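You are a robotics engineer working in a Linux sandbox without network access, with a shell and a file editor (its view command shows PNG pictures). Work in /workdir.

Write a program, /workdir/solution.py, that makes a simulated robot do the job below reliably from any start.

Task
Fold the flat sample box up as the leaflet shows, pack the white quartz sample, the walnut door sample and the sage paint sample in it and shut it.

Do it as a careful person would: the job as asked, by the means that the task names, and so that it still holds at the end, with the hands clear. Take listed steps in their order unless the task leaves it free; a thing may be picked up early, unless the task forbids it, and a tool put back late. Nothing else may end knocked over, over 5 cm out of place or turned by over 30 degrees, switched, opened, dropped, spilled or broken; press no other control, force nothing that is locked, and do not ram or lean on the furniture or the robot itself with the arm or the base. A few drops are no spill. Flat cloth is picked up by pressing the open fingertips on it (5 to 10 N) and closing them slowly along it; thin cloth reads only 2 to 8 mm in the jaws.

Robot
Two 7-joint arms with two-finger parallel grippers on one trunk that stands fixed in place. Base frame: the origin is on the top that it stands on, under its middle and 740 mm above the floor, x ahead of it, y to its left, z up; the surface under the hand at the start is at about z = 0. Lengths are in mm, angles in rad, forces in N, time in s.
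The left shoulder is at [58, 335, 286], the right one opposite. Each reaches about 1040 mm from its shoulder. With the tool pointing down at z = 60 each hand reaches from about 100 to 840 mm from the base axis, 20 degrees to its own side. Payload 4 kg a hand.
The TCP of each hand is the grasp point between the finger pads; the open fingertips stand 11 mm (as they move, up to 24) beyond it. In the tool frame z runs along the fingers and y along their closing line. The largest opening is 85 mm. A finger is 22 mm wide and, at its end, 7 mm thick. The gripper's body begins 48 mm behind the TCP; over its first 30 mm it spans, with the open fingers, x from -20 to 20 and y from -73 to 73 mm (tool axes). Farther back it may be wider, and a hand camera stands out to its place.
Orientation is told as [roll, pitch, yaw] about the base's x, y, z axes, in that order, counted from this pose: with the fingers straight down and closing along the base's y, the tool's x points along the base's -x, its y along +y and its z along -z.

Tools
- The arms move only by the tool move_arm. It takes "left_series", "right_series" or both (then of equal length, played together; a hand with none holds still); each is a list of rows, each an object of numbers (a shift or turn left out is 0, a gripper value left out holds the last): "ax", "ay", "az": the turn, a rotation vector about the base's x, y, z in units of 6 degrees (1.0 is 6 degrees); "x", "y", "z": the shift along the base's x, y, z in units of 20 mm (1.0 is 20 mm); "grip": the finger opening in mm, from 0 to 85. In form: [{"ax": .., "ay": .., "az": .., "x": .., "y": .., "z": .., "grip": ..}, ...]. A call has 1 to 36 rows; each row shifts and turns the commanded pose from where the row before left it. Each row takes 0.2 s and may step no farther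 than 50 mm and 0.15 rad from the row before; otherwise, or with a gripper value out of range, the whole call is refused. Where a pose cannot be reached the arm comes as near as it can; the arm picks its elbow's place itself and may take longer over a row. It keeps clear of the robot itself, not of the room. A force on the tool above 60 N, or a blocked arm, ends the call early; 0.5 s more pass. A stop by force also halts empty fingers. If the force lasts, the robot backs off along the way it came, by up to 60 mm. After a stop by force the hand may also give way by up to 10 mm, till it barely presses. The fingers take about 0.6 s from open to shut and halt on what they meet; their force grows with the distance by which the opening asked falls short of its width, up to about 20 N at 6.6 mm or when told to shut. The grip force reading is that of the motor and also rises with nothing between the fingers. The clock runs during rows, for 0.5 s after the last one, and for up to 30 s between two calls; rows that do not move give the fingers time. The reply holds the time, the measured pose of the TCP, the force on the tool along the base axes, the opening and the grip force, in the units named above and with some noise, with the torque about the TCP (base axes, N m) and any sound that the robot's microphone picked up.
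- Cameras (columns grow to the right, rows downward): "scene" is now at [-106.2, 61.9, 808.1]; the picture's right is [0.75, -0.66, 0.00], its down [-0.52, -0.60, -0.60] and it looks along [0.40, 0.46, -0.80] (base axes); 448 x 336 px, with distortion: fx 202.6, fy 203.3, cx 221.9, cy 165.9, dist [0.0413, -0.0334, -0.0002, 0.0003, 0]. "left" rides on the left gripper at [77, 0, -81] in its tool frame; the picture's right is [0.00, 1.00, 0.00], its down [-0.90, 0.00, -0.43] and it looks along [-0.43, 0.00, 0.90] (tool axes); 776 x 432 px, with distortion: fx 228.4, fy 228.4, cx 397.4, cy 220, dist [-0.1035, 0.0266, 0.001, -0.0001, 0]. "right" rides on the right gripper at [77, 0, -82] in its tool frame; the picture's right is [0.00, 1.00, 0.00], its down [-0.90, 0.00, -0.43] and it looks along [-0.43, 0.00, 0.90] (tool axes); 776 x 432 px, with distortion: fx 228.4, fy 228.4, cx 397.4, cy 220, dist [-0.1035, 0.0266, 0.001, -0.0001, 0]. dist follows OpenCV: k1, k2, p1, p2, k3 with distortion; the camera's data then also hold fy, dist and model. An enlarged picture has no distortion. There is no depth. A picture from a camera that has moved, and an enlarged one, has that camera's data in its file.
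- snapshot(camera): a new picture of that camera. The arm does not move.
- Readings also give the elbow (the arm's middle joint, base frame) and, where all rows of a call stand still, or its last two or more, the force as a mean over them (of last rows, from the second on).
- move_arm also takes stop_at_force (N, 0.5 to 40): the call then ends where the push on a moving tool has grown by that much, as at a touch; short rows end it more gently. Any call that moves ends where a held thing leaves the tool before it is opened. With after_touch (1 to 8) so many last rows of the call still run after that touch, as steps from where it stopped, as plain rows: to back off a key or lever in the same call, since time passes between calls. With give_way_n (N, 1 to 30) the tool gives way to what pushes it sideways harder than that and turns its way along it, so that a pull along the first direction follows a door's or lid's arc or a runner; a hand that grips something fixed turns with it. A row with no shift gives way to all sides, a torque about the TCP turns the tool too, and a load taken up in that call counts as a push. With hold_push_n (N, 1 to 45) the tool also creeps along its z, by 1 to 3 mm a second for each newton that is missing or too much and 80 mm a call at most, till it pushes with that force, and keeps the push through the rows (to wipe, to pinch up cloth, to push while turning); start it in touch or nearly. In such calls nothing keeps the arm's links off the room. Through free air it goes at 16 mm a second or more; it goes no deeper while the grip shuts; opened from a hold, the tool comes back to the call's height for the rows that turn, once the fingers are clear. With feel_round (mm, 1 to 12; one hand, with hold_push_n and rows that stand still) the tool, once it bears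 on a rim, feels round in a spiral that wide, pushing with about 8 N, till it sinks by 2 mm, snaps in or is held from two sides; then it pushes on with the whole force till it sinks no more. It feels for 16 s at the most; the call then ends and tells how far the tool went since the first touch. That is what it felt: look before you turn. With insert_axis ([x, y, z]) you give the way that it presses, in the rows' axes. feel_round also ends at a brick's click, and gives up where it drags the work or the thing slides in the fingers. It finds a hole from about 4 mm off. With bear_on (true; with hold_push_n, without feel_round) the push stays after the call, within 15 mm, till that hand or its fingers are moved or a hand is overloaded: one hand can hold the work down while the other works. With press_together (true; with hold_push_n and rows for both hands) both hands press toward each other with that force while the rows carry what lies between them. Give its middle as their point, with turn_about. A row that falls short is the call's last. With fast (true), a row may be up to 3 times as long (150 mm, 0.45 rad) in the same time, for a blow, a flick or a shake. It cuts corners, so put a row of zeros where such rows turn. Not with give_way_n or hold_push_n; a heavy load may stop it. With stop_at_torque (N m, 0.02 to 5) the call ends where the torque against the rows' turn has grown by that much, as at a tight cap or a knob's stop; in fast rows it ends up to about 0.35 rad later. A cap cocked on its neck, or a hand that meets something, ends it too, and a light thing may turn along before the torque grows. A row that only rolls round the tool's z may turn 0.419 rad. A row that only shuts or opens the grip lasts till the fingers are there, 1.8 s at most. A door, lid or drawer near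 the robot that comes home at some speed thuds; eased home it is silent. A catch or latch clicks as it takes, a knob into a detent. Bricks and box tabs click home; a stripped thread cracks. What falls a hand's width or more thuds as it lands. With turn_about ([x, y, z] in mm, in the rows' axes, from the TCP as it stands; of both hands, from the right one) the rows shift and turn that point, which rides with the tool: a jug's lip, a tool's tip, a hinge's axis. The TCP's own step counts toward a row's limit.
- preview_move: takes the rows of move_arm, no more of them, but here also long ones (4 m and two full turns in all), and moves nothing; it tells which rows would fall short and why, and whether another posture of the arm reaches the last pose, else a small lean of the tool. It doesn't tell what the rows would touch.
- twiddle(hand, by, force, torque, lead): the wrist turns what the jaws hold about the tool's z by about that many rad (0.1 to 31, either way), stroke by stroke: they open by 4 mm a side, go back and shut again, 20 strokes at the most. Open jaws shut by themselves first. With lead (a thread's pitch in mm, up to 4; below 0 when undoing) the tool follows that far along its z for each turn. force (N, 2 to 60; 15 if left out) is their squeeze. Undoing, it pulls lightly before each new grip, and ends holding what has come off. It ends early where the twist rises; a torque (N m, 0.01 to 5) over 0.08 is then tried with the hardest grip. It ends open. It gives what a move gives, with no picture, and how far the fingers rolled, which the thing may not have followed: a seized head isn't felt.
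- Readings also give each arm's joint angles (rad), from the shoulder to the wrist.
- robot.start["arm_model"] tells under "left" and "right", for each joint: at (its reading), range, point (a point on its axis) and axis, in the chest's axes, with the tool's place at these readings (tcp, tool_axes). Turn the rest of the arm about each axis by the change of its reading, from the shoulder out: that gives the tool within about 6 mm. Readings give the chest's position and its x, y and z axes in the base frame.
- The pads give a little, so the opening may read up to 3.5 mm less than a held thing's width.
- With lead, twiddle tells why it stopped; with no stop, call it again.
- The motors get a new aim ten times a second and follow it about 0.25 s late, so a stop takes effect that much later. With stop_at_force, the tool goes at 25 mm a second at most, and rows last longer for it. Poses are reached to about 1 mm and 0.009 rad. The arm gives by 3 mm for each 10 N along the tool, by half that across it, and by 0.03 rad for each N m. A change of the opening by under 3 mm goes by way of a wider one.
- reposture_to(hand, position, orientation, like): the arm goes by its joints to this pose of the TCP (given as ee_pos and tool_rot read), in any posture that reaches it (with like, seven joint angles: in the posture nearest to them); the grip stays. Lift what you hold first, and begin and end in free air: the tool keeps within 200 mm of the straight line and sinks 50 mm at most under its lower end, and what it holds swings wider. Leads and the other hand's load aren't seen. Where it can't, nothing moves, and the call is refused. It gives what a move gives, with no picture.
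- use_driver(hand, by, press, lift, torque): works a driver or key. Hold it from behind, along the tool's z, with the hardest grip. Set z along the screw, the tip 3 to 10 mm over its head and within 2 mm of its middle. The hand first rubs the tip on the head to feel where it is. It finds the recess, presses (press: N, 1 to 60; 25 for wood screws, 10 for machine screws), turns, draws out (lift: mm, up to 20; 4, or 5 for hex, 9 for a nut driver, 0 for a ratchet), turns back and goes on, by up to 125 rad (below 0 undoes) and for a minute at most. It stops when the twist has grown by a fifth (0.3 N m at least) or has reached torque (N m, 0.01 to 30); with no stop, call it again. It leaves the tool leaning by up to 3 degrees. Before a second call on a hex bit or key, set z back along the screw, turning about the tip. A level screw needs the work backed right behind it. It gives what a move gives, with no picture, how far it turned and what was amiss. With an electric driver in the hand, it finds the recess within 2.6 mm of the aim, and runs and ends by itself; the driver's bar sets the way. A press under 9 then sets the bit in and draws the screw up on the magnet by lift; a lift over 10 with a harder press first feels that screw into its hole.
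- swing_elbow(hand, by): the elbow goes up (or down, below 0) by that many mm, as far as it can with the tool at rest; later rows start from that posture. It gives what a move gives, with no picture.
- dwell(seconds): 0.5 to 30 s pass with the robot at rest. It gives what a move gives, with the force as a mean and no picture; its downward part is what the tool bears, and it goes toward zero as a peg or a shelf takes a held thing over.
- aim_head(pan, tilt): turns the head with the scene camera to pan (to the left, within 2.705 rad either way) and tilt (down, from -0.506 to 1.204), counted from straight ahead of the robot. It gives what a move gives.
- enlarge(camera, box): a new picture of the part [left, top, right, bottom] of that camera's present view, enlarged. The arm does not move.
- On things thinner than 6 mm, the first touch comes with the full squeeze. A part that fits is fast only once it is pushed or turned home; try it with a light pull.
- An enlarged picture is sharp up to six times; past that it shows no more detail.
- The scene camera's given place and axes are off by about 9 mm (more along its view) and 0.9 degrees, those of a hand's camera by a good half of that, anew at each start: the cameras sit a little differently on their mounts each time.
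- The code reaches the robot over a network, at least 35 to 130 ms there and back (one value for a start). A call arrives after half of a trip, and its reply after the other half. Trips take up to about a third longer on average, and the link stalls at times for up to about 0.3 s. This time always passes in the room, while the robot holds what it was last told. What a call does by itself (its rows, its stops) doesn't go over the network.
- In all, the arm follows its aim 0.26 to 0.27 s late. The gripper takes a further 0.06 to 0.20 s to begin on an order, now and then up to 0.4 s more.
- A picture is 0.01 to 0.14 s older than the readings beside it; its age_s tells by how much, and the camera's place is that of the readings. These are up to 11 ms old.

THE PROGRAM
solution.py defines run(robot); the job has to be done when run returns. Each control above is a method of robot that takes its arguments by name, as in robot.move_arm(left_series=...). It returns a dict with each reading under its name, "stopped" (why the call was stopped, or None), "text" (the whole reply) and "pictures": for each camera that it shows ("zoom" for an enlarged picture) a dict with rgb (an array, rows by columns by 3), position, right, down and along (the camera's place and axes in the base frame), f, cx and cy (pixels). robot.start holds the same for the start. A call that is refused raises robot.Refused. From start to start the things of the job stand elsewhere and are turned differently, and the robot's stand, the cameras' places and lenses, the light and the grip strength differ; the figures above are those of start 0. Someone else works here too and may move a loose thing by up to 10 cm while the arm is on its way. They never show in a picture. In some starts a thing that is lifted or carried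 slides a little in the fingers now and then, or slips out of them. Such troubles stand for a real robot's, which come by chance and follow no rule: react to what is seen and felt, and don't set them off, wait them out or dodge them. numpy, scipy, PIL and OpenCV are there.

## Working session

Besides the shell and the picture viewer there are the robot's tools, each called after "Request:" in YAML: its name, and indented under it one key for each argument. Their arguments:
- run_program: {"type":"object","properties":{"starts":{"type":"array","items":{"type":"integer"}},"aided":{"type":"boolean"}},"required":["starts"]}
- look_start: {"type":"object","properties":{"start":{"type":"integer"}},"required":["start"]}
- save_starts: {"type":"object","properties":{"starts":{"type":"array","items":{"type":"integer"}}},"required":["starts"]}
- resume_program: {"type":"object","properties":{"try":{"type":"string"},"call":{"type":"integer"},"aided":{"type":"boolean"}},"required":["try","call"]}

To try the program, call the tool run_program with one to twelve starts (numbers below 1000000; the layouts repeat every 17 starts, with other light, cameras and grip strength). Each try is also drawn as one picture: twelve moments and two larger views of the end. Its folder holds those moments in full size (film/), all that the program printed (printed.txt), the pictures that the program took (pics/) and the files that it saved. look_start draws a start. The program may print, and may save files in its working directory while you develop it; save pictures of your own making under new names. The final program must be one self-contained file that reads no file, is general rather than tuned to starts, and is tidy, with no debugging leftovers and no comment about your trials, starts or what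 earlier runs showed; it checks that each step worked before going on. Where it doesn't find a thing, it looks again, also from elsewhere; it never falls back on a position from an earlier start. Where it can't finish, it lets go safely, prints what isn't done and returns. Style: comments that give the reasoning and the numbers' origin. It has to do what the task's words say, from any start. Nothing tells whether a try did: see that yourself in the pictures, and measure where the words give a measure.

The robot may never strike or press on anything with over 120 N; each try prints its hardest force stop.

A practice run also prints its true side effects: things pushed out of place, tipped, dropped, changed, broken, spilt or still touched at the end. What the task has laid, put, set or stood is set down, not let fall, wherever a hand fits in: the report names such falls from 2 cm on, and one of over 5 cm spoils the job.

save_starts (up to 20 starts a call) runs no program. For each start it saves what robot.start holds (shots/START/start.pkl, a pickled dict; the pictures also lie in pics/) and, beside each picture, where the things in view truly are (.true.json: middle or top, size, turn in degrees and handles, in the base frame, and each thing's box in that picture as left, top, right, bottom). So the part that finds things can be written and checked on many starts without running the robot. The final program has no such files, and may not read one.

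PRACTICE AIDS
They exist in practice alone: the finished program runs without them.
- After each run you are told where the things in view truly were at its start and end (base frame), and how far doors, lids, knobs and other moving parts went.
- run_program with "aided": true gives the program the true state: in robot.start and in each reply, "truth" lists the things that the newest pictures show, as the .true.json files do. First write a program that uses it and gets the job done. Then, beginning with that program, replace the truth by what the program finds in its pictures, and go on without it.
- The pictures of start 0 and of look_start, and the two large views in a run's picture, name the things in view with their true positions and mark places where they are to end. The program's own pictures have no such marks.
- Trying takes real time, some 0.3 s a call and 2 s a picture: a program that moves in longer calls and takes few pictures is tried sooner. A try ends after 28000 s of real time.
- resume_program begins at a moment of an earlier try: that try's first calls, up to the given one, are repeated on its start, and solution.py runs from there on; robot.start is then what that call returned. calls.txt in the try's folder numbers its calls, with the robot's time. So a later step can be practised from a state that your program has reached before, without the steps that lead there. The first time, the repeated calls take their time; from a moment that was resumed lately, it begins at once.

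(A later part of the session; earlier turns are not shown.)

```bash
cd /workdir && cat dev/src/55_view.py dev/src/60_eyes.py
```

```text
# --------------------------------------------------------------------------- pictures

GRID = 4  # pixels between the rays that tell what hides what


class Prisms:
    """Convex outlines with a thickness: the box's panels, the leaflet's sheet."""

    def __init__(self, outlines, thickness, spacing):
        self.planes = np.tile([0.0, 0, 0, 1], (len(outlines), max(map(len, outlines)) + 2, 1))
        rows = []
        for part, corners in enumerate(outlines):
            self.planes[part, :2] = [(0, 0, 1, thickness), (0, 0, -1, 0)]
            corners = corners * [1, 1, 0]
            for k, (a, b) in enumerate(zip(corners, np.roll(corners, -1, 0))):
                rim = unit(np.cross(b - a, UP))
                rim *= np.sign(rim @ (a - corners.mean(0)))
                self.planes[part, k + 2] = *rim, rim @ a
                count = int(np.linalg.norm(b - a) / spacing)
                rows += [(part, a + (b - a) * (i + 0.5) / count + (face > 0) * thickness * UP, rim, face * UP)
                         for i in range(count) for face in (-1, 1)]
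        # Points along the edges, with the normals of the two faces that meet there.
        self.part, self.point, self.rim, self.face = (np.array(column) for column in zip(*rows))

    def depth(self, frames, origin, rays):
        """How far each ray goes before it meets a prism."""
        normals = self.planes[..., :3] @ np.swapaxes(frames[0], 1, 2)
        ahead = self.planes[..., 3] + np.einsum("npi,ni->np", normals, frames[1] - origin)
        facing = np.einsum("npi,ki->pnk", normals, rays, optimize=True)
        reach = ahead.T[..., None] / np.where(facing == 0, 1e-9, facing)
        enter = np.where(facing < 0, reach, 0).max(0)
        return np.where(enter < np.where(facing >= 0, reach, 1e6).min(0), enter, np.inf).min(0)

    def contours(self, frames, origin):
        """The edges that stand out against something farther off, seen from `origin`.

        For points along them: the prism, the point, the way across the edge to the outside, and
        whether no other prism is behind.
        """
        R = frames[0][self.part]
        point, rim, face = (np.einsum("kij,kj->ki", R, v) for v in (self.point, self.rim, self.face))
        point += frames[1][self.part]
        ray = unit(point - origin)
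        across = np.cross(np.cross(rim, face), ray)
        keep = ((rim * ray).sum(1) * (face * ray).sum(1) < 0) & (np.linalg.norm(across, axis=1) > 0.3)
        across = unit(across * np.sign((across * (rim + face)).sum(1))[:, None])
        part, point, across = self.part[keep], point[keep], across[keep]
        beside = point + 1.2 * across - origin
        behind = self.depth(frames, origin, unit(beside))
        keep = behind > np.linalg.norm(beside, axis=1) + 8
        part, point, across, behind = part[keep], point[keep], across[keep], behind[keep]
        farther = self.depth(frames, origin, unit(point + 5 * across - origin))
        return part, point, across, np.isinf(behind) & np.isinf(farther)


def sphere_depth(centres, radii, origin, rays):
    """How far each ray goes before it meets a sphere, leaving out those round its origin."""
    centres = np.float32(centres - origin)
    squared = (centres ** 2).sum(1) - np.float32(radii) ** 2
    ahead = centres[squared > 200] @ np.float32(rays.T)
    inside = ahead ** 2 - squared[squared > 200, None]
    return np.where((inside > 0) & (ahead > 0), ahead - np.sqrt(np.abs(inside)), np.inf).min(0, initial=np.inf)


def ramp(values, middle, width):
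    return np.clip((values - middle) / width, -1, 1)


class View:
    """One picture, with its camera's place and what is known to stand in its way."""

    def __init__(self, camera, picture, mount, spheres):
        self.camera, self.mount = camera, mount  # the mount's error: a shift and a turn
        self.position = np.array(picture["position"], float)
        self.given = Rotation.from_matrix(np.column_stack(
            [picture[axis] for axis in ("right", "down", "along")])).as_matrix()
        self.focal = np.array([picture["f"], picture.get("fy", picture["f"])], float)
        self.centre = np.array([picture["cx"], picture["cy"]], float)
        self.lens = np.array(picture.get("dist", np.zeros(5)), float)
        self.log = np.log(cv2.GaussianBlur(np.float32(picture["rgb"]), (0, 0), 0.7) + 4)
        self.size = np.array(self.log.shape[1::-1])
        pixels = np.stack(np.meshgrid(*(np.arange(0.0, n, GRID) for n in self.size)), -1)
        self.shape = pixels.shape[:2]
        matrix = np.column_stack([np.vstack([np.diag(self.focal), (0, 0)]), (*self.centre, 1)])
        flat = cv2.undistortPoints(pixels.reshape(-1, 1, 2), matrix, self.lens)[:, 0]
        self.widest = float((flat ** 2).sum(1).max())
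        self.own_rays = unit(np.column_stack([flat, np.ones(len(flat))]))
        self.robot = sphere_depth(*spheres, self.origin, self.rays)
        self.free = self.bare = self.tones = self.likenesses = None

    @property
    def origin(self):
        return self.position + self.given @ self.mount[:3]

    @property
    def axes(self):
        return self.given @ Rotation.from_rotvec(self.mount[3:]).as_matrix()

    @property
    def rays(self):
        return self.own_rays @ self.axes.T

    def ground(self):
        """Where the rays meet the table's plane."""
        rays = self.rays
        return self.origin + rays * (self.origin[2] / np.maximum(-rays[:, 2:], 1e-3))

    def prepare(self, depth, table, grey):
        """Notes how far each ray gets and which end on the table, whose colour is `grey`."""
        depth = np.minimum(depth, self.robot).reshape(self.shape)
        self.free = ndimage.minimum_filter(np.float32(np.minimum(depth, 1e4)), 3)
        self.bare = np.float32((self.free == 1e4) & table.reshape(self.shape))
        self.tones, self.likenesses = tones(self.log) - np.float32(grey), {}

    def project(self, points):
        """Pixels of points; far outside the picture for those behind the camera."""
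        x, y, z = np.moveaxis(np.float32(points - self.origin) @ np.float32(self.axes), -1, 0)
        x, y = x / np.maximum(z, 1), y / np.maximum(z, 1)
        r = np.minimum(x * x + y * y, self.widest)
        k1, k2, p1, p2, k3 = self.lens.tolist()
        radial = 1 + r * (k1 + r * (k2 + r * k3))
        bent = np.stack([x * radial + 2 * p1 * x * y + p2 * (r + 2 * x * x),
                         y * radial + 2 * p2 * x * y + p1 * (r + 2 * y * y)], -1)
        return np.where(((z > 1) & (r < self.widest))[..., None],
                        bent * np.float32(self.focal) + np.float32(self.centre), np.float32(-99))

    def sample(self, image, points, scale=1):
        """Values of an image at points of the room; zero outside the picture."""
        pixels = self.project(points).reshape(-1, 2) / np.float32(scale)
        padded = np.pad(pixels, ((0, -len(pixels) % 1024 or 1024), (0, 0))).reshape(-1, 1024, 2)
        values = cv2.remap(image, padded, None, cv2.INTER_LINEAR)
        return values.reshape(-1, *image.shape[2:])[:len(pixels)].reshape(points.shape[:-1] + image.shape[2:])

    def free_depth(self, points):
        """How far the sight is free toward each point; nought near the picture's border."""
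        pixels = np.round(self.project(points) / GRID).astype(int)
        inside = ((pixels > 0) & (pixels < np.array(self.shape[::-1]) - 1)).all(-1)
        pixels[~inside] = 0
        return np.where(inside, self.free[pixels[..., 1], pixels[..., 0]], 0)

    def sees(self, points):
        return self.free_depth(points) > np.linalg.norm(points - self.origin, axis=-1)

    def contours(self, prisms, frames):
        """Those of the prisms' contours that are in sight; the last tells if the table is behind."""
        part, point, across, alone = prisms.contours(frames, self.origin)
        keep = self.sees(point + 3 * across) & self.sees(point - 3 * across)
        bare = alone & (self.sample(self.bare, point + 4 * across, GRID) > 0.9)
        return part[keep], point[keep], across[keep], bare[keep]

    def likeness(self, kind):
        """For each pixel, from -1 to 1, whether it has the colour of that kind of thing.

        Against the table's grey, the tones (warmth, redness, lightness) are about: card (0.44, 0, 0),
        paper (0.12, 0, 0.34), quartz (0, 0, 0.45), walnut (0.38, 0.2, -0.2), sage (-0.1, -0.32, -0.2).
        """
        if kind in self.likenesses:
            return self.likenesses[kind]
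        warmth, redness, light = np.moveaxis(self.tones, -1, 0)
        tests = {"card": lambda: (ramp(warmth, 0.23, 0.2), ramp(-redness, -0.14, 0.03)),
                 "paper": lambda: (ramp(light + warmth, 0.24, 0.15), ramp(-warmth, -0.3, 0.05)),
                 "table": lambda: (ramp(-np.abs(warmth + 0.03), -0.2, 0.05), ramp(light, -0.58, 0.1),
                                   ramp(-np.abs(redness), -0.15, 0.05)),
                 "white": lambda: (light / 0.22 - np.maximum(warmth - 0.15, 0) / 0.08,),
                 "walnut": lambda: (ramp(redness, 0.1, 0.06), ramp(warmth, 0.15, 0.1)),
                 "sage": lambda: (ramp(-redness, 0.14, 0.09), ramp(-warmth, -0.2, 0.1))}
        return self.likenesses.setdefault(kind, np.min(tests[kind](), 0))

    def evidence(self, kind):
        """The likeness, but nought where something else is known to be in the way."""
        hidden = cv2.resize(np.float32(self.free < 1e4), None, fx=GRID, fy=GRID)
        return self.likeness(kind) * (hidden[:self.size[1], :self.size[0]] < 0.5)

    def edge_profiles(self, likeness, contours, reach):
        """Across each contour point: offsets (mm), and how much of an edge is there (0 to 1).

        Against the table it is the drop in likeness, elsewhere any step in colour.
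        """
        _, point, across, bare = contours
        pixel = np.linalg.norm(point - self.origin, axis=1) / self.focal[0]
        step = np.maximum(0.6 * pixel, 0.45)
        count = int(np.ceil(np.median(reach / step))) + 4 if len(step) else 5
        offsets = step[:, None] * np.arange(-count, count + 1)
        points = point[:, None] + offsets[..., None] * across[:, None]
        kernel = np.array([1, 1.5, 1.2, 0, -1.2, -1.5, -1]) / 3.7
        drop = ndimage.correlate1d(self.sample(likeness, points), kernel, 1) / 1.3
        change = ndimage.correlate1d(self.sample(self.log, points), kernel, 1)
        strength = np.where(bare[:, None], drop, 1.3 * np.tanh(np.linalg.norm(change, axis=-1) / 0.5))
        return offsets[:, 3:-3], (strength * ndimage.minimum_filter1d(self.sees(points), 7, 1))[:, 3:-3]

    def find_edges(self, likeness, contours, reach):
        """For each contour point the offset (mm) of the best edge nearby, and its strength."""
        offsets, strength = self.edge_profiles(likeness, contours, reach)
        rows, inner = np.arange(len(offsets)), slice(1, -1)
        peaks = (strength[:, inner] >= strength[:, :-2]) & (strength[:, inner] > strength[:, 2:])
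        rated = strength[:, inner] * peaks * (1 - 0.4 * (offsets[:, inner] / offsets[:, -1:]) ** 2)
        best = rated.argmax(1) + 1
        before, at, after_ = (strength[rows, best + k] for k in (-1, 0, 1))
        share = 0.5 * (before - after_) / np.minimum(before - 2 * at + after_, -1e-6)
        return (offsets[rows, best] + np.clip(share, -0.5, 0.5) * (offsets[:, 1] - offsets[:, 0]),
                at * peaks[rows, best - 1])


def tones(log):
    """Warmth, redness and lightness from the logarithms of red, green and blue."""
    return log @ np.float32([[1, 0, -1], [1.2, -2, 0.8], [1 / 3] * 3]).T


def lattice(centre, reach, step):
    """Places round a place: within (x, y, yaw) of it, so far apart."""
    axes = [np.arange(-int(r / s), int(r / s) + 1) * s for r, s in zip(reach, step)]
    return centre + np.stack(np.meshgrid(*axes, indexing="ij"), -1).reshape(-1, 3)


def probe(view, image, points, places):
    """An image's values at points of a thing, for each of the places where it might be."""
    parts = np.array_split(places, len(places) * len(points) // 400000 + 1)
    return np.vstack([view.sample(image, on_places(points, part)) for part in parts])


def best_apart(places, scores, count):
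    """The best places, leaving out near neighbours of better ones."""
    scores, found = scores.astype(float), []
    for _ in range(count):
        found.append(places[scores.argmax()])
        apart = places - found[-1]
        scores[np.hypot(np.hypot(*apart[:, :2].T), 3 * wrap(apart[:, 2])) < 45] = -np.inf
    return found


class Thing:
    """Prisms in a place on the table, which can be fitted to pictures."""

    def __init__(self, prisms, kind, own_frames, place, angles):
        self.prisms, self.kind, self.own_frames = prisms, kind, own_frames
        self.place, self.angles = np.array(place, float), dict(angles)

    def changed(self, place=None, angles=()):
        return Thing(self.prisms, self.kind, self.own_frames,
                     self.place if place is None else place, {**self.angles, **dict(angles)})

    def frames(self):
        R, t = (np.array(a) for a in zip(*self.own_frames(self.angles).values()))
        turned, shift = placed(self.place)
        return turned @ R, t @ turned.T + shift

    def depth(self, view):
        return self.prisms.depth(self.frames(), view.origin, view.rays)

    def sweep(self, views, places, gap, overhead=False):
        """For each place, how much more of the thing's colour is just inside its outline than
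        just outside: the sum over some 50 pairs of probes, `gap` mm from it, in each picture."""
        frames, (R, t), total = self.frames(), placed(self.place), np.zeros(len(places))
        for view in views:
            _, point, across, alone = self.prisms.contours(frames, t + 3000 * UP if overhead else view.origin)
            pairs = np.flatnonzero(alone)[::int(alone.sum() / 50) + 1]
            probes = np.vstack([point[pairs] + s * gap * across[pairs] for s in (-1, 1)])
            if len(pairs):
                values = probe(view, view.evidence(self.kind), (probes - t) @ R, places)
                total += values @ np.repeat([1, -1], len(pairs))
        return total

    def search(self, views, places, overhead=False):
        """Goes to the best of these places, which may be 20 mm and 6 degrees apart."""
        found = []
        for rough in best_apart(places, self.sweep(views, places, 13, overhead), 6):
            near = lattice(rough, (20, 20, 6), (5, 5, 1.5))
            scores = self.changed(rough).sweep(views, near, 6)
            found.append((scores.max(), near[scores.argmax()]))
        score, self.place = max(found, key=lambda pair: pair[0])
        return score

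    def agreement(self, views, reach=0.8):
        """For each contour point in sight: its prism, whether the table is behind it, and how
        much of an edge the picture has within `reach` mm of it."""
        frames, found = self.frames(), []
        for view in views:
            contours = view.contours(self.prisms, frames)
            strength = view.edge_profiles(view.likeness(self.kind), contours, reach)[1].max(1)
< truncated lines 282-309 >
...set) - moved / spread ** 2)
            moved += change
            self.place = self.place + change[:3]
            for name, by in zip(hinges, change[3:]):
                self.angles[name] = self.angles.get(name, 0.0) + by
            for camera, by in zip(cameras, change[3 + len(hinges):].reshape(-1, 6)):
                mounts[camera] += by
        return np.sqrt(np.diag(np.linalg.inv(known)))

    def equations(self, view, reach, hinges, cameras, skipped):
        """How each contour point moves across its edge with each unknown, how far it should, and
        how well that is known."""
        frames = self.frames()
        contours = view.contours(self.prisms, frames)
        offset, strength = view.find_edges(view.likeness(self.kind), contours, reach)
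        keep = (strength > 0.45) & ~np.isin(contours[0], skipped)
        part, point, across, bare = (a[keep] for a in contours)

        def turning(axis, centre):
            return (np.cross(axis, point - centre) * across).sum(1)

        columns = [across[:, 0], across[:, 1], np.radians(turning(UP, self.place * [1, 1, 0]))]
        for name in hinges:
            R, t = (a[PANEL_NUMBER[name]] for a in frames)
            centre, _, axis = crease(name)
            columns.append(np.radians(turning(R @ axis, R @ centre + t)) * np.isin(part, riding_on(name)))
        for camera in cameras:
            columns += [-(across @ axis) * (camera == view.camera) for axis in view.axes.T]
            columns += [-turning(axis, view.origin) * (camera == view.camera) for axis in view.axes.T]
        pixel = np.linalg.norm(point - view.origin, axis=1) / view.focal[0]
        return np.column_stack(columns), offset[keep], np.hypot(np.where(bare, 0.35, 1.4), 0.35 * pixel)


# --------------------------------------------------------------------------- what is where

def rectangle(x, y):
    return np.array([(-x, -y, 0), (x, -y, 0), (x, y, 0), (-x, y, 0)], float)


BOX_PRISMS = Prisms([outline(name) for name in PANELS], CARD, 6.0)
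# The inner wall's two tabs stand out by 3 mm.
BOX_PRISMS.point[(BOX_PRISMS.point[:, 0] == INNER_END) & (np.abs(np.abs(BOX_PRISMS.point[:, 1]) - 50.5) < 16), 0] += 3
SAMPLE_PRISM = Prisms([rectangle(*SAMPLE_HALF[:2])], 2 * SAMPLE_HALF[2], 8.0)
# The leaflet, measured in pictures: a sheet that leans back by 30 degrees over a flat foot.
# Its frame: origin under the foot's middle, y to the back.
SHEET_PRISM = Prisms([rectangle(209.5, 152.5)], 2.0, 10.0)
SHEET_FRAME = turn(EX, 60.0), np.array([0.0, -20.0, 132.0])
FOOT_PRISM = Prisms([rectangle(210, 97)], 4.0, 50.0)
LEAFLET_SOLIDS = Solids([solid(SHEET_FRAME[1], (210, 153, 0), SHEET_FRAME[0], 4),
                         solid((0, 0, 0), (210, 96, 0), rounding=4),
                         solid((0, 20, 80), (170, 0, 80), rounding=20)])


def lying(prisms, place, height=0.0):
    return Thing(prisms, None, lambda _: {0: (np.eye(3), height * UP)}, place, {})


def body_spheres():
    """The robot's fixed parts as strings of spheres."""
    centres, radii = [], []
    for middle, axes, half, rounding in ROBOT_BODY.items[:-1]:
        along = np.argmax(half)
        for t in np.linspace(-1, 1, int(half[along] / 12) + 2):
            centres.append(middle + t * half[along] * axes[:, along])
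            radii.append(rounding + np.sort(half)[1])
    return np.array(centres), np.array(radii)


def best_rectangle(weights):
    """Rows and columns of the block round the middle of an array that has the greatest sum."""
    middle = len(weights) // 2
    bounds = [[middle - 8, middle + 8], [middle - 8, middle + 8]]
    for axis in (0, 1) * 4:
        low, high = bounds[1 - axis]
        running = np.r_[0, np.cumsum(np.moveaxis(weights, axis, 0)[:, low:high].sum(1))]
        bounds[axis] = [running[:middle].argmin(), middle + running[middle:].argmax()]
    return running[bounds[1][1]] - running[bounds[1][0]], bounds


def sample_probes(floor):
    """Points round a sample's top: just inside, just outside, and just outside at its foot."""
    top = SAMPLE_PRISM.face[:, 2] > 0
    point, rim = SAMPLE_PRISM.point[top] + floor * UP, SAMPLE_PRISM.rim[top]
    return np.vstack([point - 3.5 * rim, point + 3.5 * rim, point + 3.5 * rim - 2 * SAMPLE_HALF[2] * UP])


class Eyes:
    """Finds the table, the leaflet, the box and the samples in pictures, and keeps track of them."""

    def __init__(self, hands):
        self.hands = hands
        self.mounts = {camera: np.zeros(6) for camera in CAMERAS}
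        self.greys = {}  # the table's tones in each camera
        self.room = self.leaflet = self.box = None
        self.samples = {}  # name: place
        self.floors = {}  # name: the height of what it lies on

    @property
    def place(self):
        return self.box.place

    @property
    def angles(self):
        return self.box.angles

    def sample_solids(self, but=None):
        return Solids(sample_solid(spot) for name, spot in self.samples.items() if name != but)

    # ---- pictures

    def view(self, camera, reply=None):
        """The picture that a reply holds, or a new one."""
        reply = reply or self.hands.robot.snapshot(camera=camera)
        centres, radii = [[part] for part in body_spheres()]
        for hand, arm in self.hands.arms.items():
            readings = reply if hand + "_ee_pos" in reply else self.hands.reply
            centres.append(arm.spheres(readings[hand + "_joint angles"], readings[hand + "_grip_width"]))
            radii.append(RADII)
        view = View(camera, reply["pictures"][camera], self.mounts[camera],
                    (np.vstack(centres), np.concatenate(radii)))
        self.prepare([view], "box")
        return view

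    def head_views(self, pans):
        """Pictures of the table from the head, turned to these sides."""
        for pan in pans:
            reply = self.hands.robot.aim_head(pan=float(pan), tilt=1.1)
            yield self.view("scene", reply if reply.get("pictures") else None)

    def lens(self, hand):
        """The place of a hand's camera in the tool's frame."""
        start = self.hands.robot.start
        P, R = tool_pose(start, hand)
        return R.T @ (start["pictures"][hand]["position"] - P)

    def prepare(self, views, subject):
        """Readies pictures for a look at one thing: all the others are in its way."""
        things = {name: lying(SAMPLE_PRISM, spot, self.floors.get(name, 0.0))
                  for name, spot in self.samples.items()}
        if self.leaflet:
            things.update(leaflet=self.leaflet, foot=lying(FOOT_PRISM, self.leaflet.place))
        if self.box:
            things["box"] = self.box
        for view in views:
            depths = {name: thing.depth(view) for name, thing in things.items()}
            ground = view.ground()
            table = (self.room.on_table(ground) > 0 if self.room
                     else np.linalg.norm(ground, axis=1) < 750)
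            tone = tones(view.log[::GRID, ::GRID]).reshape(-1, 3)
            grey = (table & np.isinf(np.min([view.robot, *depths.values()], 0)) & (tone[:, 2] > 3.8)
                    & (np.abs(tone[:, 0]) < 0.22) & (np.abs(tone[:, 1]) < 0.16))
            if grey.sum() > 150:
                # Until the leaflet is found, its lighter and warmer paper is among these pixels.
                self.greys[view.camera] = np.percentile(tone[grey], 50 if self.leaflet else 25, axis=0)
            others = [depth for name, depth in depths.items() if name != subject]
            view.prepare(np.min([view.robot, *others], 0), table, self.greys.get(view.camera, (0, 0, 4.9)))

    # ---- the first look round

    def find_leaflet(self, views):
        """The leaflet stands within reach, and faces the robot more than not."""
        places = lattice(np.zeros(3), (850, 850, 177), (20, 20, 6))
        back = (turn(UP, places[:, 2]) @ EY * places)[:, :2].sum(1)
        places = places[(back > 100) & (np.hypot(*places[:, :2].T) < 850)]
        leaflet = Thing(SHEET_PRISM, "paper", lambda _: {0: SHEET_FRAME}, np.zeros(3), {})
        self.prepare(views, "leaflet")
        leaflet.search(views, places, overhead=True)
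        self.leaflet = leaflet

    def find_blank(self, views):
        places = lattice(np.zeros(3), (800, 800, 177), (20, 20, 6))
        box = Thing(BOX_PRISMS, "card", panel_frames, np.zeros(3), {})
        self.prepare(views, "box")
        box.search(views, places[np.hypot(*places[:, :2].T) < 800], overhead=True)
        self.box = box

    def follow_blank(self, view):
        """Finds the blank again in a picture whose camera's mount is not yet known."""
        for reach in ((0, 0, 0), (120, 120, 36)):
            box = self.box.changed()
            box.search([view], lattice(box.place, reach, (20, 20, 6)))
            box.fit([view], {"place": 10}, (6, 4))
            if box.borne_out([view], 4) > 0.6:
                self.box = box
                return True
        return False

    def calibrate(self, close, far):
        """Fits the blank's place and the cameras' mounts to pictures taken from several sides;
        tells if they all agree then."""
        for reaches in ((10, 7, 5, 3), (3, 2, 1.5, 1.5)):
            self.prepare(close, "box")
            self.box.fit(close, {"place": 15}, reaches, HANDS)
        self.prepare(far, "box")
        self.box.fit(far, {"place": 0.1}, (20, 12, 8), ["scene"])
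        return min(self.box.borne_out([view]) for view in close) > 0.7

    def follow_leaflet(self, views):
        self.prepare(views, "leaflet")
        self.leaflet.fit(views, {"place": 15}, (14, 8, 5, 3))
        return np.mean(self.leaflet.agreement(views, 3)[2] > 0.45) > 0.6

    def find_room(self, views, spare):
        """The table is the rectangle round the robot that holds the most grey; a wall rises from
        the edge behind the leaflet. The furniture is taken as larger by `spare`."""
        cell, half = 8.0, 150
        points = np.stack([*np.mgrid[-half:half + 1, -half:half + 1] * cell,
                           np.zeros((2 * half + 1,) * 2)], -1)
        self.prepare(views, None)
        votes = sum(view.sample(view.evidence("table"), points) * 300 * view.origin[2]
                    / ((points - view.origin) ** 2).sum(-1) for view in views)
        weights = np.clip(4 * votes, -1, 1) - 0.03  # what no picture shows is not counted on
        weights[(LEAFLET_SOLIDS.moved(*placed(self.leaflet.place)).distance(points) < 0)] = 0.5
        found = []
        for yaw in self.leaflet.place[2] + np.arange(-40, 40, 0.5):
            matrix = cv2.getRotationMatrix2D((half, half), -yaw, 1.0)
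            found.append((*best_rectangle(cv2.warpAffine(np.float32(weights), matrix, weights.shape)), yaw))
        _, bounds, yaw = max(found, key=lambda fit: fit[0])
        axes = turn(UP, yaw)
        edges = [(*sign * axes[:2, axis], sign * (bounds[axis][sign > 0] - half - 0.5) * cell)
                 for axis in (0, 1) for sign in (-1, 1)]
        wall = solid(axes[:, 1] * (edges[3][2] + 500), (3000, 500, 3000), axes, 4)
        furniture = Solids([wall]) + LEAFLET_SOLIDS.moved(*placed(self.leaflet.place))
        self.room = Room(Solids((c, A, h, r + spare) for c, A, h, r in furniture.items), edges)

    # ---- the samples

    def sample_scores(self, name, views, places):
        """For each place: the share of the sample's outline that the pictures bear out, and the
        share that they would show. Near pictures count for more."""
        probes = sample_probes(self.floors.get(name, 0.0))
        scores, shares, weights = [], [], []
        for view in views:
            inside, beside, below = np.split(probe(view, view.likeness(name.split()[0]), probes, places), 3, 1)
            seen = np.mean(np.split(view.sees(on_places(probes, places)), 3, 1)[:2], 0) == 1
            # On the camera's side the upper probe meets the sample's flank, on the other the lower.
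            step = np.clip(inside - np.minimum(beside, below), -1, 1) * (inside > -0.6)
            scores.append((step * seen).mean(1))
            shares.append(seen.mean(1))
            weights.append(np.linalg.norm(places.mean(0) * [1, 1, 0] - view.origin) ** -2)
        weights = np.array(weights) * (np.max(shares, 1) + 1e-6)
        return np.average(scores, 0, weights), np.average(shares, 0, weights)

    def refine_sample(self, name, views, spot, turns):
        """The best place near a spot, its score, and the share of its outline in sight."""
        for reach, step in (((16, 16, turns), (4, 4, 7.5)), ((4, 4, 6), (1.3, 1.3, 2))):
            places = lattice(spot, reach, step)
            scores, shares = self.sample_scores(name, views, places)
            best = np.argmax(scores - 2e-3 * np.linalg.norm(places - spot, axis=1) / step[0])
            spot = places[best]
        return spot, scores[best], shares[best]

    def confirm_sample(self, name, views, spot):
        """Notes a sample's place if one near picture shows most of its outline there."""
        for view in views:
            ray = view.origin - spot * [1, 1, 0]
            score, share = (a[0] for a in self.sample_scores(name, [view], spot[None]))
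            if np.linalg.norm(ray) < 520 and unit(ray)[2] > 0.55 and share > 0.5 and score > 0.7 * share:
                self.samples[name] = spot
                return True
        return False

    def table_spots(self, spacing):
        spots = lattice(np.zeros(3), (1000, 1000, 0), (spacing, spacing, 1))
        return spots[self.room.on_table(spots) > 0]

    def likely_spots(self, name, views):
        """Looks all over the table for patches of a sample's colour, and among those for its shape."""
        self.prepare(views, name)
        spots = self.table_spots(10)
        ring = turn(UP, np.arange(0, 360, 45.0)) @ EX
        probes = np.vstack([13 * ring, 68 * ring]) + 2 * SAMPLE_HALF[2] * UP
        patches = np.zeros(len(spots))
        for view in views:
            values = probe(view, view.likeness(name.split()[0]), probes, spots)
            contrast = np.percentile(values[:, :8], 30, axis=1) - np.percentile(values[:, 8:], 70, axis=1)
            patches += np.clip(contrast, 0, 2) * view.sees(spots + 22 * UP)
        found = [self.refine_sample(name, views, rough, 90) for rough in best_apart(spots, patches, 5)]
        return [spot for spot, score, share in sorted(found, key=lambda entry: -entry[1])
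                if score > max(0.2, 0.45 * share)]

    def least_seen(self, views):
        """The spots of the table that these pictures show worst, the nearest to the robot first."""
        spots = self.table_spots(100)
        spots = spots[(self.room.solids.distance(spots) > 20) & (np.linalg.norm(spots, axis=1) < 900)]
        near = np.min([np.where(view.sees(spots + 22 * UP), np.linalg.norm(spots - view.origin, axis=1), 2e3)
                       for view in views], 0)
        return spots[np.argsort(np.linalg.norm(spots, axis=1) / 3 - near)]
```

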